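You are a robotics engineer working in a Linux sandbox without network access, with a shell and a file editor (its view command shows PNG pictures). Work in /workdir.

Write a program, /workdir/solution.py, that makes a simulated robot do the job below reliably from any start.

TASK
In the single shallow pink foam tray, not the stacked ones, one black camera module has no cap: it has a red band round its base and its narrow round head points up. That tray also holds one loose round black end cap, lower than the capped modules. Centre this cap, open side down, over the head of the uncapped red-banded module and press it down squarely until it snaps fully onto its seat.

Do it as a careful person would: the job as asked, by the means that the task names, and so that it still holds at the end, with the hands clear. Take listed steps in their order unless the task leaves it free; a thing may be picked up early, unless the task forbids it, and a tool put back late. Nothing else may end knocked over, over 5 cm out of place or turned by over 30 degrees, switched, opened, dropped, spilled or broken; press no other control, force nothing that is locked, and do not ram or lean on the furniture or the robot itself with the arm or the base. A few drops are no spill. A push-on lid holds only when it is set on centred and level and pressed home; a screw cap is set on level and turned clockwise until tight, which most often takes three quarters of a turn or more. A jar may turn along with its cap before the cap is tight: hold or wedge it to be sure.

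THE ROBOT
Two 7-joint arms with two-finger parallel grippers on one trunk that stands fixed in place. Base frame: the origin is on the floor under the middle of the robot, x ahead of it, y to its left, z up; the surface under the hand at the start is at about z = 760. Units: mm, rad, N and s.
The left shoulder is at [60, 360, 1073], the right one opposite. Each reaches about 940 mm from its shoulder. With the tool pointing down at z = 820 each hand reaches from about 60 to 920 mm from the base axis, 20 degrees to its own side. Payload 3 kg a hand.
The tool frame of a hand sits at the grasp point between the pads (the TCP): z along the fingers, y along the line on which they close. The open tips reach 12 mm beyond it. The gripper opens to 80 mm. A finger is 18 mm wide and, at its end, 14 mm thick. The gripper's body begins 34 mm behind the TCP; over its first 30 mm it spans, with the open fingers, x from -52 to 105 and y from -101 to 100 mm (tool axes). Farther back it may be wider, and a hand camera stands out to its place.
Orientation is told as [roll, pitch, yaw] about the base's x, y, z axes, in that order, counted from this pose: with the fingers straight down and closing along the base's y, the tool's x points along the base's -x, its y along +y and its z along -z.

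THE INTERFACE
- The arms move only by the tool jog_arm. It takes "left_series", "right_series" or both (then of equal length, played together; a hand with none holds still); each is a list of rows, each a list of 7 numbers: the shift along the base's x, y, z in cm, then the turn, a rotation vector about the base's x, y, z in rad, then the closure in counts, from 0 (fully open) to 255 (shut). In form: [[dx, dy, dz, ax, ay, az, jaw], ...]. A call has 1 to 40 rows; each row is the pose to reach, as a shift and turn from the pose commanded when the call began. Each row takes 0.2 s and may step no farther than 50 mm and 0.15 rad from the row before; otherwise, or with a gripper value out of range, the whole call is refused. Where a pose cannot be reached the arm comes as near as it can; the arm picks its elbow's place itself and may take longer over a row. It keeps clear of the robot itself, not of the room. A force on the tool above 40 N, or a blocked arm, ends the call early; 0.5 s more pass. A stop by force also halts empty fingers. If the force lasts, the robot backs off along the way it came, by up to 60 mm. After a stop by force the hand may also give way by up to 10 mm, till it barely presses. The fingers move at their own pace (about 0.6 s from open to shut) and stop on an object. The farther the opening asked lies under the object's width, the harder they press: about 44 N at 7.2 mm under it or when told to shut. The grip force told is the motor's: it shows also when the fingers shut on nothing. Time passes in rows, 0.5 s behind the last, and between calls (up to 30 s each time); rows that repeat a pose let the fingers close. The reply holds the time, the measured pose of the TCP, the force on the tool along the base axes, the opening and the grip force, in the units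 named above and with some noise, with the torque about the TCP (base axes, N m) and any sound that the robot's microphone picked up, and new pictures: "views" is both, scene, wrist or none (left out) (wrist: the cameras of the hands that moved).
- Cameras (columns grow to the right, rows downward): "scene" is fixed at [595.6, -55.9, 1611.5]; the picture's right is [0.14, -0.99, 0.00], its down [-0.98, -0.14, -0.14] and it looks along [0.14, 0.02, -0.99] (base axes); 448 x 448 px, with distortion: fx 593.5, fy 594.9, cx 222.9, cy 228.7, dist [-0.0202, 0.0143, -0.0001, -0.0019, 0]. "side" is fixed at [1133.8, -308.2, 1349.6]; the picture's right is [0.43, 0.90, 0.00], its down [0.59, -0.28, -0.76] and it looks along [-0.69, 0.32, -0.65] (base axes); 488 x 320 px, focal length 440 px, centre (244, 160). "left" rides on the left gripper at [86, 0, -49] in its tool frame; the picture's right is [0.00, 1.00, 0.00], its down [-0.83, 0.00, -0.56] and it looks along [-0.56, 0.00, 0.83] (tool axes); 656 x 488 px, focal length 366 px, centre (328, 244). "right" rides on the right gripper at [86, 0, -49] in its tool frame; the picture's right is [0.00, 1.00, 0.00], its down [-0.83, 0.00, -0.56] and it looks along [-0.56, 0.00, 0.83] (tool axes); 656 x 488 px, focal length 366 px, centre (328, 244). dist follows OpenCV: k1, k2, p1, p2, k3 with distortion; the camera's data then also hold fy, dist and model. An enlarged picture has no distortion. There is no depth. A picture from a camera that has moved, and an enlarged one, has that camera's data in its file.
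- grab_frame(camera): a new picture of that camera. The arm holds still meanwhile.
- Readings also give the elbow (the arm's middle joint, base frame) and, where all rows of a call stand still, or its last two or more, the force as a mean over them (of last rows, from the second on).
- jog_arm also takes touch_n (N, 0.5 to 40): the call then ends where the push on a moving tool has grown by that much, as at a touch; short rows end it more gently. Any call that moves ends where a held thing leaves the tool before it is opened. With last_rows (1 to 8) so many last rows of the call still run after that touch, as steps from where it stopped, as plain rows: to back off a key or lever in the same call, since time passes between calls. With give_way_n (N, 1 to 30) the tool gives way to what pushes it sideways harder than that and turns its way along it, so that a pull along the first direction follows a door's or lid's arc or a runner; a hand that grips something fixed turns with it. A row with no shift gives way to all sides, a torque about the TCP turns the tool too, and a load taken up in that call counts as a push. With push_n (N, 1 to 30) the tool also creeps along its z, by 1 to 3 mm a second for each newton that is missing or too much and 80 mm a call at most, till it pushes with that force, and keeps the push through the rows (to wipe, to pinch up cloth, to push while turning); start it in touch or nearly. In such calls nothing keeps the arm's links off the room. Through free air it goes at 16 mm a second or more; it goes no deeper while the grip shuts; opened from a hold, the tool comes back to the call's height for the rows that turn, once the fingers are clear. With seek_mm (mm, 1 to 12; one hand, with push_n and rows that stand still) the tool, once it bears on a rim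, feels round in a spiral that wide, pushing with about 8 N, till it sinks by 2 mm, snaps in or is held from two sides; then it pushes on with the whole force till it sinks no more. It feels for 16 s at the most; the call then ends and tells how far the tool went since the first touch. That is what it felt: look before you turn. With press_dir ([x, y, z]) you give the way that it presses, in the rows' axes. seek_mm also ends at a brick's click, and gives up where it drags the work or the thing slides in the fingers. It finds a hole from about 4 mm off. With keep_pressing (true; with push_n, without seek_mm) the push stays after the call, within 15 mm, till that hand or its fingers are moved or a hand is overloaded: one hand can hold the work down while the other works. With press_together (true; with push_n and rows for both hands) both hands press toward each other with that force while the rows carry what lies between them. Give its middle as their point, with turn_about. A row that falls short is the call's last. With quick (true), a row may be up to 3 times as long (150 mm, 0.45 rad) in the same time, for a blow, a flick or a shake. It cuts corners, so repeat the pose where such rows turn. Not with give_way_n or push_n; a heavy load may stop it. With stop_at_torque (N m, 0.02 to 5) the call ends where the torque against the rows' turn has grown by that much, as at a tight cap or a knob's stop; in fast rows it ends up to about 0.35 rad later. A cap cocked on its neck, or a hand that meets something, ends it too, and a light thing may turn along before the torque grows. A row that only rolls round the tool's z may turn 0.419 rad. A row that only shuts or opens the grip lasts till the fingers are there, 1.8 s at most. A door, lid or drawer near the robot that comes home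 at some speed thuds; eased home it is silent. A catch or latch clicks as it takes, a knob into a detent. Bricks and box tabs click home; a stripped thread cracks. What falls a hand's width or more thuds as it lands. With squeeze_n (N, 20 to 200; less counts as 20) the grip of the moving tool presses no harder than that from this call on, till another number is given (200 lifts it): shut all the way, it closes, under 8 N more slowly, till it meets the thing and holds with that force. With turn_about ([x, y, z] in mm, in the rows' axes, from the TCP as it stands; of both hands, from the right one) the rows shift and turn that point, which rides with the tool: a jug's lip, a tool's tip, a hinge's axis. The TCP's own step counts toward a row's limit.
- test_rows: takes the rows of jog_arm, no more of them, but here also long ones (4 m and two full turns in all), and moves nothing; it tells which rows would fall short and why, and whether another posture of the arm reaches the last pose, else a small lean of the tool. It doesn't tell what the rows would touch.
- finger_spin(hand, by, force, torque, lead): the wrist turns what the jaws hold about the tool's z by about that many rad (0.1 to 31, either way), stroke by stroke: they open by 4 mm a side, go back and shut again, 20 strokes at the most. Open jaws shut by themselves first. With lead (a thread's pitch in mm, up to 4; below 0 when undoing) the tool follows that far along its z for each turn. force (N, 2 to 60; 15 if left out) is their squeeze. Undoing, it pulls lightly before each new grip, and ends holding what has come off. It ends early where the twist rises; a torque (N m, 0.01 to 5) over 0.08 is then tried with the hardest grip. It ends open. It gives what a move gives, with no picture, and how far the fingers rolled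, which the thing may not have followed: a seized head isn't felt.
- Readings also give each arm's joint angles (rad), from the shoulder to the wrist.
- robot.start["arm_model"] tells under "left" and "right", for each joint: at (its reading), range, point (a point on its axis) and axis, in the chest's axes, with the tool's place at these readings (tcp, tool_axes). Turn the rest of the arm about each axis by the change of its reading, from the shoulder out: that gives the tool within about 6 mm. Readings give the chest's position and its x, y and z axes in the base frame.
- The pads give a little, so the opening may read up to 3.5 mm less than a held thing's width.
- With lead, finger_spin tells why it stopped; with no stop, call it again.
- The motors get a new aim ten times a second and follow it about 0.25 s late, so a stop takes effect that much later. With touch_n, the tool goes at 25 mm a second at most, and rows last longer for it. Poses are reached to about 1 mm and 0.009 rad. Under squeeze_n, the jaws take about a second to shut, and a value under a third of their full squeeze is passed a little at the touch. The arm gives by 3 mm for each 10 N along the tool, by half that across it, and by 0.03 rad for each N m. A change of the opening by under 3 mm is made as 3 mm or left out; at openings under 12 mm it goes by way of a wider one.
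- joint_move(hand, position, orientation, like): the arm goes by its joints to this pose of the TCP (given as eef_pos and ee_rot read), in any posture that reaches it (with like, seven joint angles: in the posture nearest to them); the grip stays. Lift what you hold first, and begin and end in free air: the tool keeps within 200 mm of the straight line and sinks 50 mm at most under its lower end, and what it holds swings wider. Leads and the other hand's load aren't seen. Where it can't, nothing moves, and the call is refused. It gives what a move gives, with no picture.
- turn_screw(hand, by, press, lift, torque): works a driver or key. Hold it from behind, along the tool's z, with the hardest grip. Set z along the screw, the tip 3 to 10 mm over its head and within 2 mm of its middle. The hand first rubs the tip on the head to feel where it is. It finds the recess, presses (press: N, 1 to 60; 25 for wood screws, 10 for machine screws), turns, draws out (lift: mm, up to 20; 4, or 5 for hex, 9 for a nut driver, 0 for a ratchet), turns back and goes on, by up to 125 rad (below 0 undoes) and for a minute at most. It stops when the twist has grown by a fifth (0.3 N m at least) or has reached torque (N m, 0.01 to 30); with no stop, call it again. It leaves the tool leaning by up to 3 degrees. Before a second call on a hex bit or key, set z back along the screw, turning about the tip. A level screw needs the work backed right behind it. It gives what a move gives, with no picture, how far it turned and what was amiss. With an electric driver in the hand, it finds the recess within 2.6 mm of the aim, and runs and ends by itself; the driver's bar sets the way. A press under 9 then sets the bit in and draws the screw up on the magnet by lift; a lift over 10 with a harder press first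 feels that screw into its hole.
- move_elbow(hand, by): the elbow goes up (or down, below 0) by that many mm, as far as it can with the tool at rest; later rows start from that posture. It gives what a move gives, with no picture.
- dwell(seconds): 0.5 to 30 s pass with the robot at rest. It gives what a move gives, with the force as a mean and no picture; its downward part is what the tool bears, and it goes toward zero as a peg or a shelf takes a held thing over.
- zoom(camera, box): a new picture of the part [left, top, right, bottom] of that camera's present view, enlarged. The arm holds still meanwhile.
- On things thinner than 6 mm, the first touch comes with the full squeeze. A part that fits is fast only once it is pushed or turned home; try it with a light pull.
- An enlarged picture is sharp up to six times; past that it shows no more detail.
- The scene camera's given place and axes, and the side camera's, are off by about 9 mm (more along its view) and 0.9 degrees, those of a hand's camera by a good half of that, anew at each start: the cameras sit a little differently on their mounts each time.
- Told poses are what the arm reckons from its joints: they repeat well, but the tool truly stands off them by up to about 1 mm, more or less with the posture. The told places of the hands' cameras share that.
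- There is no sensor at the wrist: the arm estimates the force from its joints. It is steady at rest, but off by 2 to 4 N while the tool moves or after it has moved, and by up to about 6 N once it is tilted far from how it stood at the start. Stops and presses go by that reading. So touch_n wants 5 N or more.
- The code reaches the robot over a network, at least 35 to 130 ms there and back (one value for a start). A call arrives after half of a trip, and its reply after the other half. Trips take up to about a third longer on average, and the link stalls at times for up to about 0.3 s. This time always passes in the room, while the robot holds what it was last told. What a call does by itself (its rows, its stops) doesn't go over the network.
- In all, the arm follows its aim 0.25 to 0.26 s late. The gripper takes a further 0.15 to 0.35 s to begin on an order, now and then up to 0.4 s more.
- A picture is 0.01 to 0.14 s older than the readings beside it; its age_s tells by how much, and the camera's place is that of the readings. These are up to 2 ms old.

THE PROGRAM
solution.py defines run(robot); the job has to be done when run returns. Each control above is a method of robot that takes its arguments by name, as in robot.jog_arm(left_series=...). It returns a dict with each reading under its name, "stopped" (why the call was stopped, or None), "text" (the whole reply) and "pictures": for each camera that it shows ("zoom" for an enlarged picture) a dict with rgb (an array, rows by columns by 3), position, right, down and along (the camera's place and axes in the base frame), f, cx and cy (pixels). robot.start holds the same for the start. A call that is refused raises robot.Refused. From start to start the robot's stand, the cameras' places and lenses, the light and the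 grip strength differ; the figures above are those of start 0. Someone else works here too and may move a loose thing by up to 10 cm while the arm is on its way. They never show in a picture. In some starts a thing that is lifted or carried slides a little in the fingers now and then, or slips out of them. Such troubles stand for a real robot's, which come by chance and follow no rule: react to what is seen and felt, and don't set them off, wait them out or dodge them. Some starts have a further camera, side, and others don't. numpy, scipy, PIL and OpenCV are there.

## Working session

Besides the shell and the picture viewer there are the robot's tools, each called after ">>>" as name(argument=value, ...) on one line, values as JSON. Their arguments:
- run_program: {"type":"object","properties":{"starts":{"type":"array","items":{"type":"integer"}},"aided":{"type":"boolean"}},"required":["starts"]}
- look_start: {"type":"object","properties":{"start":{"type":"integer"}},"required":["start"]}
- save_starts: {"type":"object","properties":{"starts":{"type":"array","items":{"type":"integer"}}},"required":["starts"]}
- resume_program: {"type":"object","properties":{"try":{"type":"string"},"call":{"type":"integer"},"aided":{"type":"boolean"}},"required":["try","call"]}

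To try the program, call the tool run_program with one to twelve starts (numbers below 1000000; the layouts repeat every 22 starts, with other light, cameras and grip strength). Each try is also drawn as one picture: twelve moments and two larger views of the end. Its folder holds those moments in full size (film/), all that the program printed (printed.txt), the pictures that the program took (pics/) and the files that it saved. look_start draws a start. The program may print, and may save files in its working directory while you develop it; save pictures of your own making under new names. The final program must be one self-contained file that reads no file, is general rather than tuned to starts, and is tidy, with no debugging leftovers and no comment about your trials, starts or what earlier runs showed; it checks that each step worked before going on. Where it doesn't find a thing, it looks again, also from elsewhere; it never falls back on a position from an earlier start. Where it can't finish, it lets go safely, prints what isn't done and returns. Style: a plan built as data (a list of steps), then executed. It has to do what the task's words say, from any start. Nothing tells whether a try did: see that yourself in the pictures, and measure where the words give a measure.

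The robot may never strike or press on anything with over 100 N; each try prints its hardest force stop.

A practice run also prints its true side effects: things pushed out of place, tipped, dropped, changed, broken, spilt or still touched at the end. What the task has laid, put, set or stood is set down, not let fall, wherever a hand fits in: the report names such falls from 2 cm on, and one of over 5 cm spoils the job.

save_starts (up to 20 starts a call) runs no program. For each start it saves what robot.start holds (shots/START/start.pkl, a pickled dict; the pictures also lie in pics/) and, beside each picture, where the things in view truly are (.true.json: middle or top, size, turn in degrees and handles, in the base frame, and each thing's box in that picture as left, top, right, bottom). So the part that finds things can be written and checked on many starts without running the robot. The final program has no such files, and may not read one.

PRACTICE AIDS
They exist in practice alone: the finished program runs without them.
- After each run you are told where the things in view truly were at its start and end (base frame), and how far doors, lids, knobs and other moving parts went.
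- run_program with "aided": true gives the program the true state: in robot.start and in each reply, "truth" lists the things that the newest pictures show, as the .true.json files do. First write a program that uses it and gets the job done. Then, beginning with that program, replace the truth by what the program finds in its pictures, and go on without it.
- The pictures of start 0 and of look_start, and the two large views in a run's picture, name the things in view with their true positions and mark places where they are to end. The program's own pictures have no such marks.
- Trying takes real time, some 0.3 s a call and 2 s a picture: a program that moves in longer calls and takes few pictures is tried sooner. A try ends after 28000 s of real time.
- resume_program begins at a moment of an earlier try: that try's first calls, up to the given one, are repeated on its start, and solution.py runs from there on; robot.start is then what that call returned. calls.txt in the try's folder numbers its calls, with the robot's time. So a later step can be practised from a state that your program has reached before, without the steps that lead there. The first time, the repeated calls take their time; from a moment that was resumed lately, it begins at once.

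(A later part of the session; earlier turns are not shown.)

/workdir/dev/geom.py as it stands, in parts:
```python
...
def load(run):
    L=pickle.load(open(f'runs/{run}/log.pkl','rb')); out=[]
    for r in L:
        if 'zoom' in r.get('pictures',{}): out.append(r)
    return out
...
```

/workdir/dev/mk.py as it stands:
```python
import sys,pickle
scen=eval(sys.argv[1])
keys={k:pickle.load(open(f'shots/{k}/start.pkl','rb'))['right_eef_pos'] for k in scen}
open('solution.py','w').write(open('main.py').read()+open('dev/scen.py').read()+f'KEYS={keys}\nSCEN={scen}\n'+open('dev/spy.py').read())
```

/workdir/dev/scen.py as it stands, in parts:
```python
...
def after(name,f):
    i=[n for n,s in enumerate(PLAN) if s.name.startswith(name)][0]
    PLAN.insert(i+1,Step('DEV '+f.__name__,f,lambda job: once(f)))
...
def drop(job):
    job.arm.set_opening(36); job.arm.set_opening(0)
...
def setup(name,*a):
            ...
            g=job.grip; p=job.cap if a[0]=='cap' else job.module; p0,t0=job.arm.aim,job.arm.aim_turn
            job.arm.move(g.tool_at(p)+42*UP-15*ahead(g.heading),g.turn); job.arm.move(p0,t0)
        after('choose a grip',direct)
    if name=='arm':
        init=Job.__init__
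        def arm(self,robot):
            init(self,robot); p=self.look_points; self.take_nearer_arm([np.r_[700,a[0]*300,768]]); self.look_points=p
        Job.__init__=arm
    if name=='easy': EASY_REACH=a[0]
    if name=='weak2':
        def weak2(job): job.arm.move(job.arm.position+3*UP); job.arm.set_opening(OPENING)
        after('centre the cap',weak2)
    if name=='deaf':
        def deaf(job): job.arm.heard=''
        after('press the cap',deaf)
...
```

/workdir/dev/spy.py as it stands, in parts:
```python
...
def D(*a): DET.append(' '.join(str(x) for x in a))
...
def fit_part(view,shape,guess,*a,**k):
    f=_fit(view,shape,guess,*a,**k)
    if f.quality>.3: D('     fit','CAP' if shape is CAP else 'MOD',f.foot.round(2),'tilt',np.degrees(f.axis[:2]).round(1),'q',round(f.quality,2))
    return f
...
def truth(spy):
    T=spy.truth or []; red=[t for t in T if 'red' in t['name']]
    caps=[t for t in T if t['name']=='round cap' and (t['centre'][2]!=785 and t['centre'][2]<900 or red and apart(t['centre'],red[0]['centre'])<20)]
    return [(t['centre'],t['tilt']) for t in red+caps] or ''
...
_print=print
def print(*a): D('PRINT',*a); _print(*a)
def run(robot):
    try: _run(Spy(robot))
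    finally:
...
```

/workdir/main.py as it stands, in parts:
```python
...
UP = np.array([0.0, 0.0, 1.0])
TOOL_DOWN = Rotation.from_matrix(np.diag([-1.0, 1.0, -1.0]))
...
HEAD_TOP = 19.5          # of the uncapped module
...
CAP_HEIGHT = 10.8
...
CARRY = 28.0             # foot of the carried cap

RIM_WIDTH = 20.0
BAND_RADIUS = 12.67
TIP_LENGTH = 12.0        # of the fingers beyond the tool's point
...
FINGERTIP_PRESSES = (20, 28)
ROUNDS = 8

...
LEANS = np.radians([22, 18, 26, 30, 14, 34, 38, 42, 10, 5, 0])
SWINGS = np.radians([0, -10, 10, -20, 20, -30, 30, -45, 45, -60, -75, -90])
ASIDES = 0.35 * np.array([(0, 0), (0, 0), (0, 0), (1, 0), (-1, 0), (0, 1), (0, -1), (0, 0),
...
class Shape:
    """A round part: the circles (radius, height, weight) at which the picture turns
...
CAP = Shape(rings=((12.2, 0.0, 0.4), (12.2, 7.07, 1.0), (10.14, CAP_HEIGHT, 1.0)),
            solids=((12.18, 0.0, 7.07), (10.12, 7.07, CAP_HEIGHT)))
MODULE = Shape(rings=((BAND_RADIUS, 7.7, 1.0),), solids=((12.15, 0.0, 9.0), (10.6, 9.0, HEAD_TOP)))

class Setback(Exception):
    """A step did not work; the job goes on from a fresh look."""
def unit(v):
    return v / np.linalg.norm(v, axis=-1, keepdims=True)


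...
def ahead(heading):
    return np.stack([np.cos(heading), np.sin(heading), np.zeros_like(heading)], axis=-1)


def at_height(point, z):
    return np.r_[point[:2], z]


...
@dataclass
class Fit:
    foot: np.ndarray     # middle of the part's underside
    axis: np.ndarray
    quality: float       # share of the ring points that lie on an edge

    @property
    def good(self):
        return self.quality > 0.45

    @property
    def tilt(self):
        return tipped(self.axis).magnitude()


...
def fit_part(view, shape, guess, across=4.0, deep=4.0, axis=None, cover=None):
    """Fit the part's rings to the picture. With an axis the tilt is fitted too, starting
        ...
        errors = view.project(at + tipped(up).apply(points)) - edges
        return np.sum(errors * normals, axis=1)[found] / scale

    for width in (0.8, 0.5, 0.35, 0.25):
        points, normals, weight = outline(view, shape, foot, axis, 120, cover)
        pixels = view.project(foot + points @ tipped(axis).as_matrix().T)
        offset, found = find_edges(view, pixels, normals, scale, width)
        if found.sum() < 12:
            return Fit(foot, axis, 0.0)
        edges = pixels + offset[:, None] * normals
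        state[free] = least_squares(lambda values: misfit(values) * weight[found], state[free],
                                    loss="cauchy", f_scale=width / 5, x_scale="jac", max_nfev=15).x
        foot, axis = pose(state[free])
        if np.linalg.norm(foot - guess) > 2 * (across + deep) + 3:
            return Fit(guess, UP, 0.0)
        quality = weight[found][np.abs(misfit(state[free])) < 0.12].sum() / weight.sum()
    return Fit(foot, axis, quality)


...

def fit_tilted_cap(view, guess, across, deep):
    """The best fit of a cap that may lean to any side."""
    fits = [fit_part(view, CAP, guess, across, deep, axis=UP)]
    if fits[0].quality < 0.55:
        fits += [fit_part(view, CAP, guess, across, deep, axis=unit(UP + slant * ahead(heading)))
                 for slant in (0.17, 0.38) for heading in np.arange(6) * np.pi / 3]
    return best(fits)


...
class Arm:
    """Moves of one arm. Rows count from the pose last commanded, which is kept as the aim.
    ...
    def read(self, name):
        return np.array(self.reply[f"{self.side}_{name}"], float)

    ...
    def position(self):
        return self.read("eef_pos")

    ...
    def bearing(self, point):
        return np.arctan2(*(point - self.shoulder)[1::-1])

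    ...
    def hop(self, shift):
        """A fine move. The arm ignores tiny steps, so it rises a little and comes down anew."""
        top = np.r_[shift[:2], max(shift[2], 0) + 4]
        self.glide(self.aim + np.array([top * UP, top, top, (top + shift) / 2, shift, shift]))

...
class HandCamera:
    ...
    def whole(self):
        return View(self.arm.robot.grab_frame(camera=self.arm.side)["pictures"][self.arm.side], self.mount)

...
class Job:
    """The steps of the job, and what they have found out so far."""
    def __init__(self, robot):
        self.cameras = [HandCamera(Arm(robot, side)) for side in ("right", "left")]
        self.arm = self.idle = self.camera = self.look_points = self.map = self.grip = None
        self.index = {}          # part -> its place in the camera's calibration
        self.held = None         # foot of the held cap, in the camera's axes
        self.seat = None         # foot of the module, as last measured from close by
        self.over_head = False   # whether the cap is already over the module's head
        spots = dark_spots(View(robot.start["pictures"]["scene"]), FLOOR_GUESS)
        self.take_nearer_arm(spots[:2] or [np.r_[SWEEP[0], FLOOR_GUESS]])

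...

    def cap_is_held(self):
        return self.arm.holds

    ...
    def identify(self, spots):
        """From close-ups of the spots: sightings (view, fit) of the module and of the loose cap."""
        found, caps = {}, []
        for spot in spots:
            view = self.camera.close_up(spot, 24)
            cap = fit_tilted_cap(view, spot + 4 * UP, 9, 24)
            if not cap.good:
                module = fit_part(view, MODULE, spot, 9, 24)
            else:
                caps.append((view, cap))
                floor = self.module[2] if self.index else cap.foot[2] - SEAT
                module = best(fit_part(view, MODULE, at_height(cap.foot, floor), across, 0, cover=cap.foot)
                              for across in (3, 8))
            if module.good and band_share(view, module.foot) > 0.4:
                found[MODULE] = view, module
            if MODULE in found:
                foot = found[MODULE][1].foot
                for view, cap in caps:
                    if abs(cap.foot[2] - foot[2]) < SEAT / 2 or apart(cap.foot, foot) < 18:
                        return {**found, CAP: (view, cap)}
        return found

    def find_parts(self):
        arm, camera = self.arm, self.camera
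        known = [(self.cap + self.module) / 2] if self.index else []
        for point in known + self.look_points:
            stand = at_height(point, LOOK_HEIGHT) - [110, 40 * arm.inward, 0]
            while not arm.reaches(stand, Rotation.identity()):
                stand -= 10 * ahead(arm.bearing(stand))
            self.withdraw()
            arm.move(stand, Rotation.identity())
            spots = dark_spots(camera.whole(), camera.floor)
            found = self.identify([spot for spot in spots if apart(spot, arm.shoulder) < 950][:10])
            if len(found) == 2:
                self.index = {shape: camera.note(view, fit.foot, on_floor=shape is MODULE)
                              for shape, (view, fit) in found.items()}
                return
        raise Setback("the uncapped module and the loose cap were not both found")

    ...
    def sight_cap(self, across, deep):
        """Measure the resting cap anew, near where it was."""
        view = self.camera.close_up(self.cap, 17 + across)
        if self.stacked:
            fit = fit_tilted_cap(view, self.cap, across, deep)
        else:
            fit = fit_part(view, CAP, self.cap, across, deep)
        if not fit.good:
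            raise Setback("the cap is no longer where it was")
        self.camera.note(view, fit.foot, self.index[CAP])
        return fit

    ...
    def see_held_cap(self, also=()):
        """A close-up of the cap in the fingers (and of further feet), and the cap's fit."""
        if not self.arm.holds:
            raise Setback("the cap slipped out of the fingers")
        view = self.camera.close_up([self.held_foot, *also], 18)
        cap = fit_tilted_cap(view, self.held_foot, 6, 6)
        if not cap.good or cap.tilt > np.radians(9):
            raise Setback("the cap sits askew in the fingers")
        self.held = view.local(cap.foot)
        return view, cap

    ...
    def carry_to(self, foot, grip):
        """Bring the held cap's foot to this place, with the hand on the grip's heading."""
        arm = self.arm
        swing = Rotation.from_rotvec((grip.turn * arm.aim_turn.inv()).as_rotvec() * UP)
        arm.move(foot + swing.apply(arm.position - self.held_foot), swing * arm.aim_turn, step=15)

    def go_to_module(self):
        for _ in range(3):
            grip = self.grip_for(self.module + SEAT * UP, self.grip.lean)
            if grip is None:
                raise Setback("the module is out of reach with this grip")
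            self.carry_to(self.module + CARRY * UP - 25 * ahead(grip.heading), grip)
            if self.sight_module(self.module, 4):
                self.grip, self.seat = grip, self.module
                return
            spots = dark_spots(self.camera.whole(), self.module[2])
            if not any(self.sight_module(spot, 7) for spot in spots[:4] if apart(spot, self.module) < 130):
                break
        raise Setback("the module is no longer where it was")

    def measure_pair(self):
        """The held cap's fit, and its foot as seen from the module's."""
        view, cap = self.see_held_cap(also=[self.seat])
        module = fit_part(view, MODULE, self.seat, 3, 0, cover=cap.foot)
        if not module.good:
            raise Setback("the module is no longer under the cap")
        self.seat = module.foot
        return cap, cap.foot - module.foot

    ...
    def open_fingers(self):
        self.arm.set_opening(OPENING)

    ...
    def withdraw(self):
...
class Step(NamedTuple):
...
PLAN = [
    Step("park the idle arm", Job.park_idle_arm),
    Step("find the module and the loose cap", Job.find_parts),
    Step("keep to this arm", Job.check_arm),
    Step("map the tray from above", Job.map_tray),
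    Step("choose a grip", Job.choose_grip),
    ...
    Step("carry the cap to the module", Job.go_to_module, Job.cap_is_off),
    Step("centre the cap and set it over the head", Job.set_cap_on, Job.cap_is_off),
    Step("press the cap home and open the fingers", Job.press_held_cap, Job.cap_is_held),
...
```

View /workdir/dev/a.png

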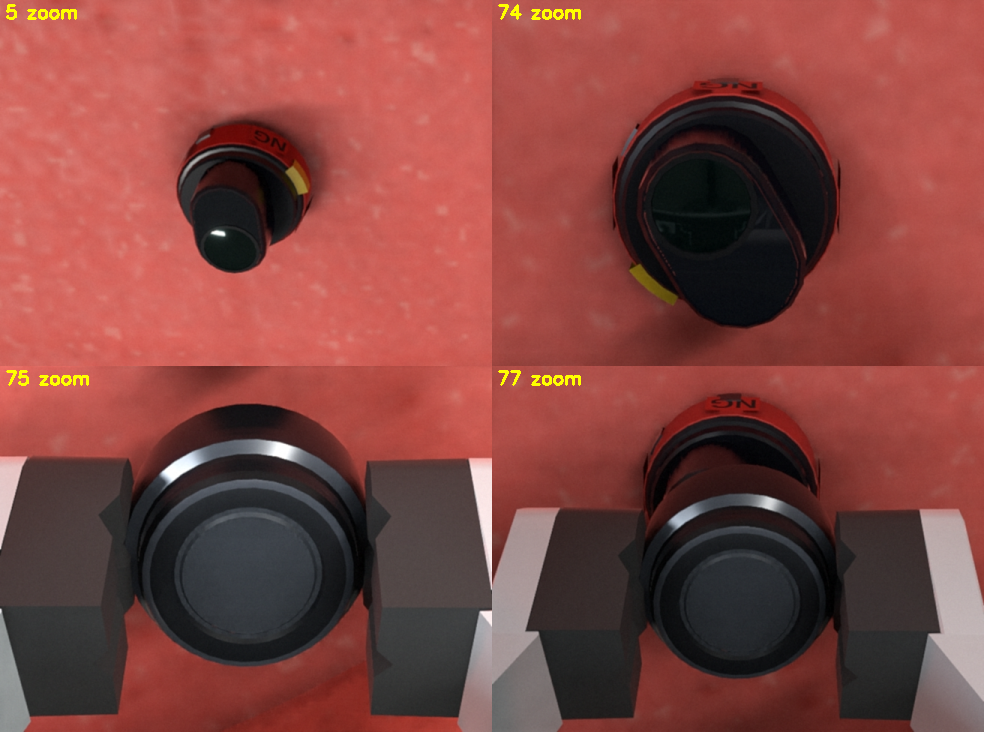

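```bash
cd /workdir; cp main.py dev/main_v3.py; python - <<'E'
s=open('main.py').read()
def rep(a,b,n=1):
    global s
    assert s.count(a)==n,(s.count(a),a)
    s=s.replace(a,b)
rep('''MODULE = Shape(''','''UPTURNED_CAP = Shape(rings=((12.2, CAP_HEIGHT, 1.0),), solids=((12.18, 3.7, CAP_HEIGHT),))
MODULE = Shape(''')
rep('''class Fit:
    foot:''','''class Fit:
    shape: Shape
    foot:''')
rep('return Fit(foot, axis, 0.0)','return Fit(shape, foot, axis, 0.0)')
rep('return Fit(guess, UP, 0.0)','return Fit(shape, guess, UP, 0.0)')
rep('return Fit(foot, axis, quality)','return Fit(shape, foot, axis, quality)')
rep('''def fit_tilted_cap(view, guess, across, deep):
    """The best fit of a cap that may lean to any side."""
    fits = [fit_part(view, CAP, guess, across, deep, axis=UP)]
    if fits[0].quality < 0.55:
        fits += [fit_part(view, CAP, guess,''','''def fit_tilted(view, shape, guess, across, deep):
    """The best fit of a part that may lean to any side."""
    fits = [fit_part(view, shape, guess, across, deep, axis=UP)]
    if fits[0].quality < 0.55:
        fits += [fit_part(view, shape, guess,''')
rep('''            cap = fit_tilted_cap(view, spot + 4 * UP, 9, 24)
            if not cap.good:
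                module = fit_part(view, MODULE, spot, 9, 24)
            else:
                caps.append((view, cap))
''','''            cap = fit_tilted(view, CAP, spot + 4 * UP, 9, 24)
            if not cap.good:
                module = fit_part(view, MODULE, spot, 9, 24)
            else:
''')
rep('''                found[MODULE] = view, module
            if MODULE in found:''','''                found[MODULE] = view, module
            elif cap.quality < 0.55:
                upturned = fit_part(view, UPTURNED_CAP, spot, 9, 24)
                cap = upturned if upturned.quality > max(cap.quality + 0.25, 0.6) else cap
            caps += [(view, cap)] if cap.good else []
            if MODULE in found:''')
rep('''                              for shape, (view, fit) in found.items()}
''','''                              for shape, (view, fit) in found.items()}
                self.cap_shape = found[CAP][1].shape
''')
rep('''        self.held = None         # foot''','''        self.cap_shape = CAP     # which way up the cap is
        self.held = None         # foot''')
rep('''        if self.stacked:
            fit = fit_tilted_cap(view, self.cap, across, deep)
        else:
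            fit = fit_part(view, CAP, self.cap, across, deep)
''','''        fit = (fit_tilted if self.stacked else fit_part)(view, self.cap_shape, self.cap, across, deep)
''')
rep('cap = fit_tilted_cap(view, self.held_foot, 6, 6)','cap = fit_tilted(view, self.cap_shape, self.held_foot, 6, 6)')
rep('''    def cap_is_held(self):''','''    def cap_is_upturned(self):
        return self.cap_shape is UPTURNED_CAP

    def cap_is_held(self):''')
rep('''    def go_to_module(self):
        for _ in range(3):
''','''    def go_to_module(self):
        """Stop beside it, on the side from which the cap comes, and measure it from there."""
        for _ in range(3):
''')
rep('''            self.carry_to(self.module + CARRY * UP - 25 * ahead(grip.heading), grip)
''','''            across = ahead(grip.heading + np.pi / 2)
            aside = np.copysign(STAND_OFF, (self.held_foot - self.module) @ across) * across
            self.carry_to(self.module + CARRY * UP + aside, grip)
''')
rep('''    def measure_pair(self):''','''    def tip_cap_over(self):
        """Let go on the edge of the head, the cap rolls over onto the floor."""
        self.see_held_cap()
        aside = unit(at_height(self.held_foot - self.seat, 0))
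        self.arm.hop(self.seat + TIP_OFF * aside + (HEAD_TOP + TIP_GAP) * UP - self.held_foot)
        self.open_fingers()
        raise Setback("it was open side up, and has been tipped over")

    def measure_pair(self):''')
rep('''RIM_WIDTH = 20.0
''','''STAND_OFF = 28.0         # from the module's axis: where the carried cap is clear of it
TIP_OFF = 13.0           # and where it overhangs the head enough to tip
TIP_GAP = 1.0
RIM_WIDTH = 20.0
''')
rep('''    Step("centre the cap and''','''    Step("use the cap as it lay", Job.tip_cap_over, Job.cap_is_upturned),
    Step("centre the cap and''')
open('main.py','w').write(s)

s=open('dev/scen.py').read()
rep('''    if name=='easy':''','''    if name=='slip_side':
        def slip_side(job):
            aside=unit(at_height(job.held_foot-job.seat,0)); job.see_held_cap(); job.arm.hop(job.seat+a[0]*aside+a[1]*UP-job.held_foot); drop(job)
        after('carry the cap to the module',slip_side)
    if name=='tumbles':
        global ROUNDS
        ROUNDS=len(a[0])*2+3; todo=list(a[0])
        def tumbles(job):
            global TIP_OFF,TIP_GAP
            if not todo: TIP_OFF,TIP_GAP=13,1; return
            if job.cap_is_upturned(): TIP_OFF,TIP_GAP=todo.pop(0)
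            else: TIP_OFF,TIP_GAP=14,9
            try: job.tip_cap_over()
            finally:
                job.withdraw(); job.arm.robot.grab_frame(camera='scene'); job.camera.whole(); D('TUMBLE',job.cap_is_upturned(),TIP_OFF,TIP_GAP,truth(job.arm.robot))
        i=[n for n,s in enumerate(PLAN) if s.name.startswith('carry the cap to the module')][0]
        PLAN.insert(i+1,Step('DEV tumbles',tumbles))
    if name=='easy':''')
open('dev/scen.py','w').write(s)
s=open('dev/spy.py').read()
rep("'CAP' if shape is CAP else 'MOD'","'CAP' if shape is CAP else 'MOD' if shape is MODULE else 'UPT'")
open('dev/spy.py','w').write(s)
E
python dev/mk.py "{13:('tumbles',[(13,1),(13,1),(13,4),(15,1)]),16:('tumbles',[(12,1),(12,4),(14,0.5),(13,8)])}"; python - <<'E'
s=open('/workdir/solution.py').read()
s=s.replace("def print(*a): D('PRINT',*a); _print(*a)","def print(*a):\n    D('PRINT',*a)\n    if 'tipped over' not in str(a): _print(*a)")
open('/workdir/solution.py','w').write(s)
E
python -c "import ast;ast.parse(open('solution.py').read())"
```

```text
(no output)
```

>>> run_program(starts=[13,16], aided=true)

```text
start 13: the program ran to its end; ended at 436 s after 274 calls; force stops 0; side effects: reject module/cap tipped; picture: runs/028_start13/film.png
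truly, at the start (base frame, mm): red-banded reject module middle [790.0, -50.0, 778.0], turned -90.0 degrees; round cap middle [757.0, -201.0, 785.0], turned 80.0 degrees; camera module middle [757.0, -201.0, 778.0], turned 80.0 degrees; round cap middle [764.0, -166.0, 785.0], turned -150.0 degrees; round cap middle [789.0, -203.0, 785.0], turned -140.0 degrees; camera module middle [764.0, -166.0, 778.0], turned -150.0 degrees; camera module middle [789.0, -203.0, 778.0], turned -140.0 degrees; round cap middle [798.0, -158.0, 785.0], turned -145.0 degrees; camera module middle [798.0, -158.0, 778.0], turned -145.0 degrees; camera module middle [878.0, -286.0, 823.0], turned -97.0 degrees; camera module middle [878.0, -319.0, 823.0], turned -81.0 degrees; camera module middle [877.0, -353.0, 823.0], turned -88.0 degrees; camera module middle [876.0, -386.0, 823.0], turned -84.0 degrees; camera module middle [877.0, -420.0, 823.0], turned -87.0 degrees; camera module middle [911.0, -319.0, 823.0], turned -90.0 degrees; camera module middle [876.0, -454.0, 823.0], turned -93.0 degrees
truly, at the end (base frame, mm): red-banded reject module middle [790.0, -50.0, 778.0], turned -90.0 degrees; round cap middle [805.0, -12.0, 774.0], turned 63.0 degrees; round cap middle [798.0, -158.0, 785.0], turned -145.0 degrees; round cap middle [764.0, -166.0, 785.0], turned -150.0 degrees; camera module middle [798.0, -158.0, 778.0], turned -145.0 degrees; camera module middle [764.0, -166.0, 778.0], turned -150.0 degrees; foam work tray middle [931.0, -51.0, 774.0], turned -90.0 degrees; round cap middle [757.0, -201.0, 785.0], turned 80.0 degrees; round cap middle [789.0, -203.0, 785.0], turned -140.0 degrees; camera module middle [757.0, -201.0, 778.0], turned 80.0 degrees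; camera module middle [789.0, -203.0, 778.0], turned -140.0 degrees; camera module middle [878.0, -286.0, 823.0], turned -97.0 degrees; camera module middle [1041.0, 110.0, 778.0], turned -160.0 degrees; camera module middle [912.0, -286.0, 823.0], turned -93.0 degrees; camera module middle [945.0, -286.0, 823.0], turned -93.0 degrees; camera module middle [878.0, -319.0, 823.0], turned -81.0 degrees
scenario ('tumbles', [(13, 1), (13, 1), (13, 4), (15, 1)])
could not grasp the cap: the fingers did not meet the tray's floor
could not grasp the cap: the fingers did not meet the tray's floor
could not grasp the cap: the fingers did not meet the tray's floor
could not grasp the cap: the fingers did not meet the tray's floor
could not grasp the cap: the fingers did not meet the tray's floor
could not grasp the cap: the fingers did not meet the tray's floor
could not grasp the cap: the fingers did not meet the tray's floor
could not grasp the cap: the fingers did not meet the tray's floor
could not grasp the cap: the fingers did not meet the tray's floor
could not grasp the cap: the fingers did not meet the tray's floor
not done: the cap is not known to be snapped onto the red-banded module

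start 16: the program ran to its end; ended at 806 s after 598 calls; force stops 0; side effects: reject module/cap tipped; picture: runs/028_start16/film.png
truly, at the start (base frame, mm): red-banded reject module middle [790.0, -50.0, 778.0], turned -90.0 degrees; round cap middle [757.0, -201.0, 785.0], turned 80.0 degrees; camera module middle [757.0, -201.0, 778.0], turned 80.0 degrees; round cap middle [764.0, -166.0, 785.0], turned -150.0 degrees; camera module middle [764.0, -166.0, 778.0], turned -150.0 degrees; round cap middle [789.0, -203.0, 785.0], turned -140.0 degrees; camera module middle [789.0, -203.0, 778.0], turned -140.0 degrees; round cap middle [798.0, -158.0, 785.0], turned -145.0 degrees; camera module middle [798.0, -158.0, 778.0], turned -145.0 degrees; camera module middle [878.0, -286.0, 823.0], turned -97.0 degrees; camera module middle [878.0, -319.0, 823.0], turned -81.0 degrees; camera module middle [877.0, -353.0, 823.0], turned -88.0 degrees; round cap middle [800.0, 40.0, 774.0], turned -90.0 degrees; camera module middle [876.0, -386.0, 823.0], turned -84.0 degrees
truly, at the end (base frame, mm): red-banded reject module middle [790.0, -50.0, 778.0], turned -90.0 degrees; round cap middle [757.0, -201.0, 785.0], turned 80.0 degrees; camera module middle [757.0, -201.0, 778.0], turned 80.0 degrees; round cap middle [764.0, -166.0, 785.0], turned -150.0 degrees; camera module middle [764.0, -166.0, 778.0], turned -150.0 degrees; round cap middle [789.0, -203.0, 785.0], turned -140.0 degrees; camera module middle [789.0, -203.0, 778.0], turned -140.0 degrees; round cap middle [798.0, -158.0, 785.0], turned -145.0 degrees; camera module middle [798.0, -158.0, 778.0], turned -145.0 degrees; round cap middle [782.0, -33.0, 780.0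], turned 79.0 degrees; camera module middle [878.0, -286.0, 823.0], turned -97.0 degrees; camera module middle [878.0, -319.0, 823.0], turned -81.0 degrees; camera module middle [877.0, -353.0, 823.0], turned -88.0 degrees; camera module middle [876.0, -386.0, 823.0], turned -84.0 degrees; camera module middle [912.0, -286.0, 823.0], turned -93.0 degrees; camera module middle [877.0, -420.0, 823.0], turned -87.0 degrees
scenario ('tumbles', [(12, 1), (12, 4), (14, 0.5), (13, 8)])
could not find the module and the loose cap: the uncapped module and the loose cap were not both found
could not find the module and the loose cap: the uncapped module and the loose cap were not both found
could not find the module and the loose cap: the uncapped module and the loose cap were not both found
could not find the module and the loose cap: the uncapped module and the loose cap were not both found
could not find the module and the loose cap: the uncapped module and the loose cap were not both found
could not find the module and the loose cap: the uncapped module and the loose cap were not both found
could not find the module and the loose cap: the uncapped module and the loose cap were not both found
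could not find the module and the loose cap: the uncapped module and the loose cap were not both found
could not find the module and the loose cap: the uncapped module and the loose cap were not both found
not done: the cap is not known to be snapped onto the red-banded module
```

```bash
cd /workdir; for r in runs/028_*; do echo $r; grep "TUMBLE" $r/detail.txt | cut -c1-150; done
```

```text
runs/028_start13
TUMBLE False 14 9 [([790.0, -50.0, 778.0], 0), ([805.0, -12.0, 774.0], 180)]
runs/028_start16
TUMBLE False 14 9 [([790.0, -50.0, 778.0], 0), ([775.0, -6.0, 774.0], 180)]
TUMBLE True 12 1 [([790.0, -50.0, 778.0], 0), ([782.0, -33.0, 780.0], 121)]
```

```bash
cd /workdir; grep -A22 "STEP choose" runs/028_start13/detail.txt | sed -n 25,46p | cut -c1-170; echo; grep -B32 "TUMBLE True" runs/028_start16/detail.txt | grep -v mount | cut -c1-170
```

```text
STEP choose a grip [-29.  22.] [([790.0, -50.0, 778.0], 0), ([805.0, -12.0, 774.0], 180)]
STEP go over the cap [-71.  22.] [([790.0, -50.0, 778.0], 0), ([805.0, -12.0, 774.0], 180)]
#43 t67.4 l [799.6, 3.9, 897.7] [0.002, 0.381, 1.894] F [-3.5, -0.2, -1.3] w 37.8 q4 1.026   
     fit UPT [805.4  -11.84 771.02] tilt [0. 0.] q 1.0
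     mount [-1.3  1.   1.5] [0.0015 0.0066 0.0031] place 3 [804.85 -11.21 771.29]
#45 t68.6 l [801.5, -5.1, 845.7] [0.003, 0.381, 1.9] F [-0.2, -1.4, -0.9] w 37.8 q4 0.949   
#46 t69.6 l [801.3, -7.9, 830.9] [-0.002, 0.387, 1.908] F [-0.7, -1.7, -2.5] w 37.8 q4 0.942   
#47 t70.3 l [801.8, -9.4, 823.5] [-0.002, 0.387, 1.906] F [0.6, -1.5, -1.9] w 37.8 q4 0.925   
#48 t71.7 l [802.6, -10.6, 816.1] [-0.01, 0.382, 1.913] F [0.2, 0.0, -1.2] w 37.8 q4 0.908   
     fit UPT [805.29 -11.86 769.88] tilt [0. 0.] q 1.0
     mount [-1.2  1.3  1.5] [0.0027 0.0061 0.0037] place 3 [804.97 -11.47 770.79]
STEP grasp the cap [-71.  22.] [([790.0, -50.0, 778.0], 0), ([805.0, -12.0, 774.0], 180)]
#50 t72.5 l [802.6, -10.6, 816.1] [-0.01, 0.382, 1.913] F [0.1, 0.0, -1.2] w 37.8 q4 0.908   
#51 t73.7 l [801.9, -11.9, 802.1] [-0.009, 0.382, 1.921] F [0.2, -0.3, -0.6] w 37.8 q4 0.894   
#52 t75.0 l [803.0, -10.5, 795.2] [-0.01, 0.382, 1.921] F [-0.6, -0.4, -0.5] w 37.8 q4 0.878   
     fit UPT [804.98 -11.9  769.52] tilt [0. 0.] q 1.0
     mount [-1.3  1.5  1.5] [0.0034 0.0065 0.0035] place 3 [804.99 -11.55 770.23]
#54 t76.8 l [802.8, -10.3, 789.9] [-0.014, 0.386, 1.926] F [-1.7, -1.0, -1.6] w 37.8 q4 0.883 {'touch_n': 6}  
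PRINT could not grasp the cap: the fingers did not meet the tray's floor
STEP come to rest [-71.  22.] [([790.0, -50.0, 778.0], 0), ([805.0, -12.0, 774.0], 180)]
#55 t78.4 l [802.5, -10.6, 789.8] [-0.014, 0.386, 1.926] F [-1.2, -0.9, -2.0] w 37.8 q4 0.883   
STEP take the hand away [-71.  22.] [([790.0, -50.0, 778.0], 0), ([805.0, -12.0, 774.0], 180)]

     fit MOD [789.54 -50.13 767.05] tilt [0. 0.] q 0.92
STEP choose a grip [23. 22.] [([790.0, -50.0, 778.0], 0), ([775.0, -6.0, 774.0], 180)]
STEP go over the cap [56. 22.] [([790.0, -50.0, 778.0], 0), ([775.0, -6.0, 774.0], 180)]
#43 t69.4 r [766.1, -18.8, 897.4] [-0.005, 0.381, -2.157] F [0.8, 0.6, 0.5] w 37.5 q4 1.41   
     fit UPT [775.65  -6.1  771.03] tilt [0. 0.] q 1.0
#45 t71.4 r [775.4, -5.8, 815.0] [-0.005, 0.382, -2.157] F [0.0, -0.4, 1.0] w 37.5 q4 1.278   
     fit UPT [775.31  -5.98 769.68] tilt [0. 0.] q 1.0
STEP grasp the cap [56. 22.] [([790.0, -50.0, 778.0], 0), ([775.0, -6.0, 774.0], 180)]
#47 t73.3 r [775.5, -5.5, 794.2] [-0.005, 0.382, -2.159] F [1.6, -0.4, 1.9] w 37.5 q4 1.253   
     fit UPT [775.36  -6.06 769.42] tilt [0. 0.] q 0.98
#49 t77.5 r [775.6, -5.6, 782.3] [-0.003, 0.381, -2.157] F [0.0, 1.0, 2.1] w 37.5 q4 1.236 {'touch_n': 6}  stopped in row 17 (right hand): the force on the tool changed b
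#50 t79.3 r [774.8, -6.2, 784.4] [-0.005, 0.382, -2.157] F [0.9, 0.8, 1.3] w 37.5 q4 1.246   
#51 t81.4 r [774.8, -6.3, 784.4] [-0.005, 0.382, -2.159] F [0.7, 0.8, 1.4] w 24.9 q4 1.246   
STEP lift the cap [56. 22.] [([790.0, -50.0, 778.0], 0), ([775.0, -6.0, 774.0], 180)]
#52 t83.2 r [774.8, -6.3, 811.6] [-0.005, 0.382, -2.159] F [1.6, 0.7, -0.7] w 24.9 q4 1.279   
     fit UPT [774.28  -5.78 795.76] tilt [0.1 0.1] q 0.88
STEP carry the cap to the module [56. 22.] [([790.0, -50.0, 778.0], 0), ([774.0, -6.0, 801.0], 180)]
#54 t85.5 r [779.1, -25.1, 811.5] [0.001, 0.384, -2.737] F [0.0, 0.5, 0.3] w 24.9 q4 1.36   
     fit MOD [789.44 -49.87 767.57] tilt [0. 0.] q 0.85
     band 0.89
STEP DEV tumbles [23. 22.] [([790.0, -50.0, 778.0], 0), ([779.0, -25.0, 801.0], 180)]
     fit UPT [779.   -24.28 795.78] tilt [-0.1  0.3] q 0.88
#57 t87.7 r [784.6, -38.2, 804.1] [0.001, 0.386, -2.737] F [0.2, 0.6, 2.4] w 24.9 q4 1.356   
#58 t89.8 r [784.5, -38.2, 803.3] [-0.005, 0.379, -2.738] F [0.8, 0.7, 1.2] w 38.1 q4 1.351   
#59 t91.4 r [784.3, -38.4, 827.9] [-0.005, 0.379, -2.738] F [1.2, 0.9, -1.0] w 38.1 q4 1.377   
#60 t93.2 r [746.8, -55.6, 939.9] [-0.004, 0.386, -2.738] F [1.3, 0.2, 0.6] w 38.1 q4 1.642   
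TUMBLE True 12 1 [([790.0, -50.0, 778.0], 0), ([782.0, -33.0, 780.0], 121)]
```

```bash
cd /workdir; cp main.py dev/main_tumble.py; cp dev/main_v3.py main.py; for f in $(grep -l "drop_at" runs/0[12]*/printed.txt | grep -v 027_); do d=$(dirname $f); echo "$d $(head -1 $f) -> $(grep -A1 'STEP DEV' $d/detail.txt >/dev/null; grep 'STEP' $d/detail.txt | grep -A2 DEV | tail -1 | sed 's/.*\] \[(/[(/') | $(tail -1 $f | cut -c1-10)"; done
python - <<'E'
import pickle,sys,numpy as np,glob
sys.path.insert(0,'.')
from main import *
rows=[]
for d in sorted(glob.glob('runs/02[2-8]*')):
    st,L=pickle.load(open(d+'/log.pkl','rb'))
    class R: start=st
    out={}
    for side in('left','right'):
        a=Arm(R,side)
        for n,kw,r in L:
            if n=='jog_arm' and side+'_series' in kw:
                a.reply=r
                if a.position[2]>830: continue
                ax=(a.turn*TOOL_DOWN).apply(UP); fl=a.position-a.wrist_back*ax-a.shoulder
                m=a.span-np.hypot(fl@ax,np.linalg.norm(np.cross(fl,ax))-a.wrist_aside)
                sw=np.degrees((np.arctan2(ax[1],ax[0])-a.bearing(a.position)+np.pi)%(2*np.pi)-np.pi)
                if side not in out or m<out[side][0]: out[side]=(round(m,1),round(sw),r[side+'_joint angles'])
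    for k,v in out.items():
        if v[0]<40: print(d[5:],k,*v)
print(st['arm_model']['left']['range'])
E
```

```text
runs/019_start1 scenario ('drop_at', 0, 0) -> [([745.0, -57.0, 778.0], 0), ([745.0, -57.0, 786.0], 1)] | done: the 
runs/019_start2 scenario ('drop_at', 3, 0) -> [([811.0, -39.0, 778.0], 0), ([814.0, -40.0, 789.0], 23)] | done: the 
022_start2 left 7.9 1 [0.075, 1.403, 0.581, 0.726, -0.716, 0.827, -2.925]
022_start4 left 37.1 -30 [0.136, 1.299, 0.785, 1.073, -0.752, 0.709, -3.449]
025_start37 right 26.2 0 [0.182, 1.306, 0.557, 0.965, -0.778, 0.648, -2.826]
026_start101 left 28.7 1 [0.199, 1.248, 0.539, 0.997, -0.742, 0.663, -2.827]
026_start102 left 29.9 4 [0.202, 1.271, 0.539, 0.995, -0.794, 0.649, -2.805]
026_start103 right 24.6 0 [0.199, 1.304, 0.531, 0.953, -0.74, 0.646, -2.847]
026_start104 left 28.9 -4 [0.183, 1.278, 0.562, 0.993, -0.738, 0.648, -2.852]
026_start105 right 25.8 0 [0.192, 1.302, 0.539, 0.962, -0.752, 0.644, -2.841]
026_start106 right 25.5 0 [0.19, 1.306, 0.543, 0.958, -0.759, 0.644, -2.834]
026_start107 right 26.2 0 [0.182, 1.306, 0.553, 0.965, -0.773, 0.648, -2.831]
026_start108 right 25.1 0 [0.19, 1.307, 0.543, 0.955, -0.759, 0.646, -2.834]
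026_start109 left 29.9 -5 [0.192, 1.265, 0.534, 1.009, -0.696, 0.623, -2.861]
026_start112 right 26.0 0 [0.194, 1.293, 0.527, 0.969, -0.742, 0.637, -2.841]
027_start12 right 25.4 0 [0.192, 1.302, 0.539, 0.962, -0.756, 0.644, -2.831]
027_start13 left 32.3 1 [0.18, 1.243, 0.56, 1.028, -0.778, 0.656, -2.805]
027_start14 left 30.6 0 [0.164, 1.258, 0.599, 1.009, -0.812, 0.679, -2.808]
027_start15 right 25.8 0 [0.187, 1.306, 0.548, 0.962, -0.771, 0.646, -2.827]
027_start16 right 24.9 0 [0.192, 1.307, 0.543, 0.955, -0.757, 0.649, -2.834]
027_start17 left 32.6 -5 [0.166, 1.248, 0.578, 1.031, -0.744, 0.648, -2.841]
028_start13 left 21.2 -42 [-0.119, 1.744, 1.524, 0.871, -1.496, 1.077, -3.653]
028_start16 right 24.4 -1 [0.194, 1.306, 0.541, 0.951, -0.759, 0.651, -2.836]
[[-2.86234, 2.86234], [-1.72788, 1.72788], [-2.86234, 2.86234], [0.10472, 3.03687], [-2.86234, 2.86234], [-0.57596, 3.12414], [-3.64774, 2.07694]]
```

```bash
cd /workdir; sed -i 's/-30, 30, -45, 45, -60/-30, 30, -45, -60/' main.py; grep -n "^SWINGS" main.py; python - <<'E'
s=open('dev/scen.py').read()
s=s.replace("    if name=='easy':","""    if name=='drop_end':
        def drop_end(job):
            hd=job.grip.heading; job.see_held_cap(); job.arm.hop(job.seat+a[0]*ahead(hd)+a[1]*ahead(hd+np.pi/2)+a[2]*UP-job.held_foot); drop(job); job.withdraw(); job.camera.whole()
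            print('LANDED',truth(job.arm.robot))
            if a[3:] and truth(job.arm.robot)[-1][1]>70: PLAN[:]=[]; raise Setback('x')
        after('carry the cap to the module',drop_end)
    if name=='easy':""")
open('dev/scen.py','w').write(s)
s=open('dev/spy.py').read()
s=s.replace("""'CAP' if shape is CAP else 'MOD' if shape is MODULE else 'UPT'""","'CAP' if shape is CAP else 'MOD'")
open('dev/spy.py','w').write(s)
E
python dev/mk.py "{12:('drop_end',-8,0,22.3,1),13:('drop_end',-12,0,22.3,1),14:('drop_end',-16,0,22.3,1),15:('drop_end',-20,0,22.3,1)}"; sed -i 's/^ROUNDS = 8/ROUNDS = 3/' solution.py
```

```text
46:SWINGS = np.radians([0, -10, 10, -20, 20, -30, 30, -45, -60, -75, -90])
```

>>> run_program(starts=[12,13,14,15], aided=true)

```text
start 12: the program ran to its end; ended at 48 s after 33 calls; force stops 0; side effects: reject module/cap tipped; picture: runs/029_start12/film.png
truly, at the start (base frame, mm): red-banded reject module middle [790.0, -50.0, 778.0], turned -90.0 degrees; round cap middle [757.0, -201.0, 785.0], turned 80.0 degrees; camera module middle [757.0, -201.0, 778.0], turned 80.0 degrees; round cap middle [789.0, -203.0, 785.0], turned -140.0 degrees; round cap middle [764.0, -166.0, 785.0], turned -150.0 degrees; camera module middle [789.0, -203.0, 778.0], turned -140.0 degrees; camera module middle [764.0, -166.0, 778.0], turned -150.0 degrees; camera module middle [878.0, -286.0, 823.0], turned -97.0 degrees; camera module middle [878.0, -319.0, 823.0], turned -81.0 degrees; round cap middle [798.0, -158.0, 785.0], turned -145.0 degrees; camera module middle [877.0, -353.0, 823.0], turned -88.0 degrees; camera module middle [798.0, -158.0, 778.0], turned -145.0 degrees; camera module middle [876.0, -386.0, 823.0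], turned -84.0 degrees; camera module middle [877.0, -420.0, 823.0], turned -87.0 degrees; camera module middle [911.0, -319.0, 823.0], turned -90.0 degrees; camera module middle [912.0, -286.0, 823.0], turned -93.0 degrees
truly, at the end (base frame, mm): red-banded reject module middle [790.0, -50.0, 778.0], turned -90.0 degrees; round cap middle [754.0, -65.0, 774.0], turned -29.0 degrees; round cap middle [764.0, -166.0, 785.0], turned -150.0 degrees; round cap middle [798.0, -158.0, 785.0], turned -145.0 degrees; camera module middle [764.0, -166.0, 778.0], turned -150.0 degrees; camera module middle [798.0, -158.0, 778.0], turned -145.0 degrees; round cap middle [757.0, -201.0, 785.0], turned 80.0 degrees; round cap middle [789.0, -203.0, 785.0], turned -140.0 degrees; camera module middle [757.0, -201.0, 778.0], turned 80.0 degrees; camera module middle [789.0, -203.0, 778.0], turned -140.0 degrees; foam work tray middle [931.0, -51.0, 774.0], turned -90.0 degrees; camera module middle [878.0, -286.0, 823.0], turned -97.0 degrees; camera module middle [912.0, -286.0, 823.0], turned -93.0 degrees; camera module middle [878.0, -319.0, 823.0], turned -81.0 degrees; camera module middle [945.0, -286.0, 823.0], turned -93.0 degrees; camera module middle [911.0, -319.0, 823.0], turned -90.0 degrees
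scenario ('drop_end', -8, 0, 22.3, 1)
LANDED [([790.0, -50.0, 778.0], 0), ([754.0, -65.0, 774.0], 180)]
could not DEV drop_end: x
done: the cap is snapped onto the red-banded module

start 13: the program ran to its end; ended at 47 s after 33 calls; force stops 0; side effects: reject module/cap tipped; picture: runs/029_start13/film.png
truly, at the start (base frame, mm): red-banded reject module middle [790.0, -50.0, 778.0], turned -90.0 degrees; round cap middle [757.0, -201.0, 785.0], turned 80.0 degrees; camera module middle [757.0, -201.0, 778.0], turned 80.0 degrees; round cap middle [764.0, -166.0, 785.0], turned -150.0 degrees; round cap middle [789.0, -203.0, 785.0], turned -140.0 degrees; camera module middle [764.0, -166.0, 778.0], turned -150.0 degrees; camera module middle [789.0, -203.0, 778.0], turned -140.0 degrees; round cap middle [798.0, -158.0, 785.0], turned -145.0 degrees; camera module middle [798.0, -158.0, 778.0], turned -145.0 degrees; camera module middle [878.0, -286.0, 823.0], turned -97.0 degrees; camera module middle [878.0, -319.0, 823.0], turned -81.0 degrees; camera module middle [877.0, -353.0, 823.0], turned -88.0 degrees; camera module middle [876.0, -386.0, 823.0], turned -84.0 degrees; camera module middle [877.0, -420.0, 823.0], turned -87.0 degrees; camera module middle [911.0, -319.0, 823.0], turned -90.0 degrees; camera module middle [876.0, -454.0, 823.0], turned -93.0 degrees
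truly, at the end (base frame, mm): red-banded reject module middle [790.0, -50.0, 778.0], turned -90.0 degrees; round cap middle [761.0, -27.0, 774.0], turned -177.0 degrees; round cap middle [764.0, -166.0, 785.0], turned -150.0 degrees; round cap middle [798.0, -158.0, 785.0], turned -145.0 degrees; camera module middle [764.0, -166.0, 778.0], turned -150.0 degrees; camera module middle [798.0, -158.0, 778.0], turned -145.0 degrees; round cap middle [757.0, -201.0, 785.0], turned 80.0 degrees; round cap middle [789.0, -203.0, 785.0], turned -140.0 degrees; camera module middle [757.0, -201.0, 778.0], turned 80.0 degrees; camera module middle [789.0, -203.0, 778.0], turned -140.0 degrees; foam work tray middle [930.0, -51.0, 774.0], turned -90.0 degrees; camera module middle [878.0, -286.0, 823.0], turned -97.0 degrees; camera module middle [912.0, -286.0, 823.0], turned -93.0 degrees; camera module middle [878.0, -319.0, 823.0], turned -81.0 degrees; camera module middle [945.0, -286.0, 823.0], turned -93.0 degrees; camera module middle [911.0, -319.0, 823.0], turned -90.0 degrees
scenario ('drop_end', -12, 0, 22.3, 1)
LANDED [([790.0, -50.0, 778.0], 0), ([761.0, -27.0, 774.0], 180)]
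could not DEV drop_end: x
done: the cap is snapped onto the red-banded module

start 14: the program ran to its end; ended at 50 s after 33 calls; force stops 0; side effects: reject module/cap tipped; picture: runs/029_start14/film.png
truly, at the start (base frame, mm): red-banded reject module middle [790.0, -50.0, 778.0], turned -90.0 degrees; round cap middle [757.0, -201.0, 785.0], turned 80.0 degrees; camera module middle [757.0, -201.0, 778.0], turned 80.0 degrees; round cap middle [764.0, -166.0, 785.0], turned -150.0 degrees; round cap middle [789.0, -203.0, 785.0], turned -140.0 degrees; camera module middle [764.0, -166.0, 778.0], turned -150.0 degrees; camera module middle [789.0, -203.0, 778.0], turned -140.0 degrees; round cap middle [798.0, -158.0, 785.0], turned -145.0 degrees; camera module middle [878.0, -319.0, 823.0], turned -81.0 degrees; camera module middle [798.0, -158.0, 778.0], turned -145.0 degrees; camera module middle [878.0, -286.0, 823.0], turned -97.0 degrees; camera module middle [877.0, -353.0, 823.0], turned -88.0 degrees; camera module middle [876.0, -386.0, 823.0], turned -84.0 degrees; camera module middle [877.0, -420.0, 823.0], turned -87.0 degrees; camera module middle [876.0, -454.0, 823.0], turned -93.0 degrees; camera module middle [911.0, -319.0, 823.0], turned -90.0 degrees
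truly, at the end (base frame, mm): red-banded reject module middle [790.0, -50.0, 778.0], turned -90.0 degrees; round cap middle [760.0, -28.0, 774.0], turned -179.0 degrees; round cap middle [764.0, -166.0, 785.0], turned -150.0 degrees; round cap middle [798.0, -158.0, 785.0], turned -145.0 degrees; camera module middle [764.0, -166.0, 778.0], turned -150.0 degrees; camera module middle [798.0, -158.0, 778.0], turned -145.0 degrees; round cap middle [757.0, -201.0, 785.0], turned 80.0 degrees; round cap middle [789.0, -203.0, 785.0], turned -140.0 degrees; camera module middle [757.0, -201.0, 778.0], turned 80.0 degrees; camera module middle [789.0, -203.0, 778.0], turned -140.0 degrees; foam work tray middle [931.0, -51.0, 774.0], turned -90.0 degrees; camera module middle [878.0, -286.0, 823.0], turned -97.0 degrees; camera module middle [912.0, -286.0, 823.0], turned -93.0 degrees; camera module middle [878.0, -319.0, 823.0], turned -81.0 degrees; camera module middle [945.0, -286.0, 823.0], turned -93.0 degrees; round cap middle [1041.0, 110.0, 785.0], turned -160.0 degrees
scenario ('drop_end', -16, 0, 22.3, 1)
LANDED [([790.0, -50.0, 778.0], 0), ([760.0, -28.0, 774.0], 180)]
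could not DEV drop_end: x
done: the cap is snapped onto the red-banded module

start 15: the program ran to its end; ended at 47 s after 33 calls; force stops 0; side effects: reject module/cap tipped; picture: runs/029_start15/film.png
truly, at the start (base frame, mm): red-banded reject module middle [790.0, -50.0, 778.0], turned -90.0 degrees; round cap middle [757.0, -201.0, 785.0], turned 80.0 degrees; camera module middle [757.0, -201.0, 778.0], turned 80.0 degrees; round cap middle [764.0, -166.0, 785.0], turned -150.0 degrees; camera module middle [764.0, -166.0, 778.0], turned -150.0 degrees; round cap middle [789.0, -203.0, 785.0], turned -140.0 degrees; camera module middle [789.0, -203.0, 778.0], turned -140.0 degrees; round cap middle [800.0, 40.0, 774.0], turned -90.0 degrees; round cap middle [798.0, -158.0, 785.0], turned -145.0 degrees; camera module middle [798.0, -158.0, 778.0], turned -145.0 degrees; round cap middle [951.0, 273.0, 965.0], turned 128.0 degrees; round cap middle [950.0, 301.0, 965.0], turned 139.0 degrees; camera module middle [878.0, -286.0, 823.0], turned -97.0 degrees; camera module middle [878.0, -319.0, 823.0], turned -81.0 degrees; camera module middle [877.0, -353.0, 823.0], turned -88.0 degrees; round cap middle [978.0, 273.0, 965.0], turned 140.0 degrees
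truly, at the end (base frame, mm): red-banded reject module middle [880.0, -25.0, 778.0], turned -92.0 degrees; round cap middle [749.0, -76.0, 774.0], turned -9.0 degrees; round cap middle [764.0, -166.0, 785.0], turned -150.0 degrees; round cap middle [798.0, -158.0, 785.0], turned -145.0 degrees; camera module middle [764.0, -166.0, 778.0], turned -150.0 degrees; camera module middle [798.0, -158.0, 778.0], turned -145.0 degrees; round cap middle [757.0, -201.0, 785.0], turned 80.0 degrees; camera module middle [757.0, -201.0, 778.0], turned 80.0 degrees; round cap middle [789.0, -203.0, 785.0], turned -140.0 degrees; camera module middle [789.0, -203.0, 778.0], turned -140.0 degrees; foam work tray middle [930.0, -51.0, 774.0], turned -90.0 degrees; camera module middle [878.0, -286.0, 823.0], turned -97.0 degrees; camera module middle [912.0, -286.0, 823.0], turned -93.0 degrees; camera module middle [945.0, -286.0, 823.0], turned -93.0 degrees; round cap middle [1090.0, -60.0, 785.0], turned 160.0 degrees; round cap middle [1041.0, 110.0, 785.0], turned -160.0 degrees
scenario ('drop_end', -20, 0, 22.3, 1)
LANDED [([880.0, -25.0, 778.0], 0), ([749.0, -76.0, 774.0], 180)]
could not DEV drop_end: x
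done: the cap is snapped onto the red-banded module
```

```bash
cd /workdir; python - <<'E'
s=open('main.py').read()
def rep(a,b,n=1):
    global s
    assert s.count(a)==n,(s.count(a),a)
    s=s.replace(a,b)
rep('''    def go_to_module(self):
        for _ in range(3):
''','''    def go_to_module(self):
        """Round the module to its near side, from where the camera sees past the cap."""
        for _ in range(3):
''')
rep('''            self.carry_to(self.module + CARRY * UP - 25 * ahead(grip.heading), grip)
''','''            stop = self.module + CARRY * UP - STAND_OFF * ahead(grip.heading)
            across = ahead(grip.heading + np.pi / 2)
            self.carry_to(stop + np.copysign(STAND_OFF, (self.held_foot - stop) @ across) * across, grip)
            self.carry_to(stop, grip)
''')
rep('''RIM_WIDTH = 20.0
''','''STAND_OFF = 26.0         # from the module's axis, where the carried cap is clear of it
RIM_WIDTH = 20.0
''')
open('main.py','w').write(s)
E
python dev/mk.py "{k:('drop',) for k in (12,15,18,19,20,21)}"
```

```text
(no output)
```

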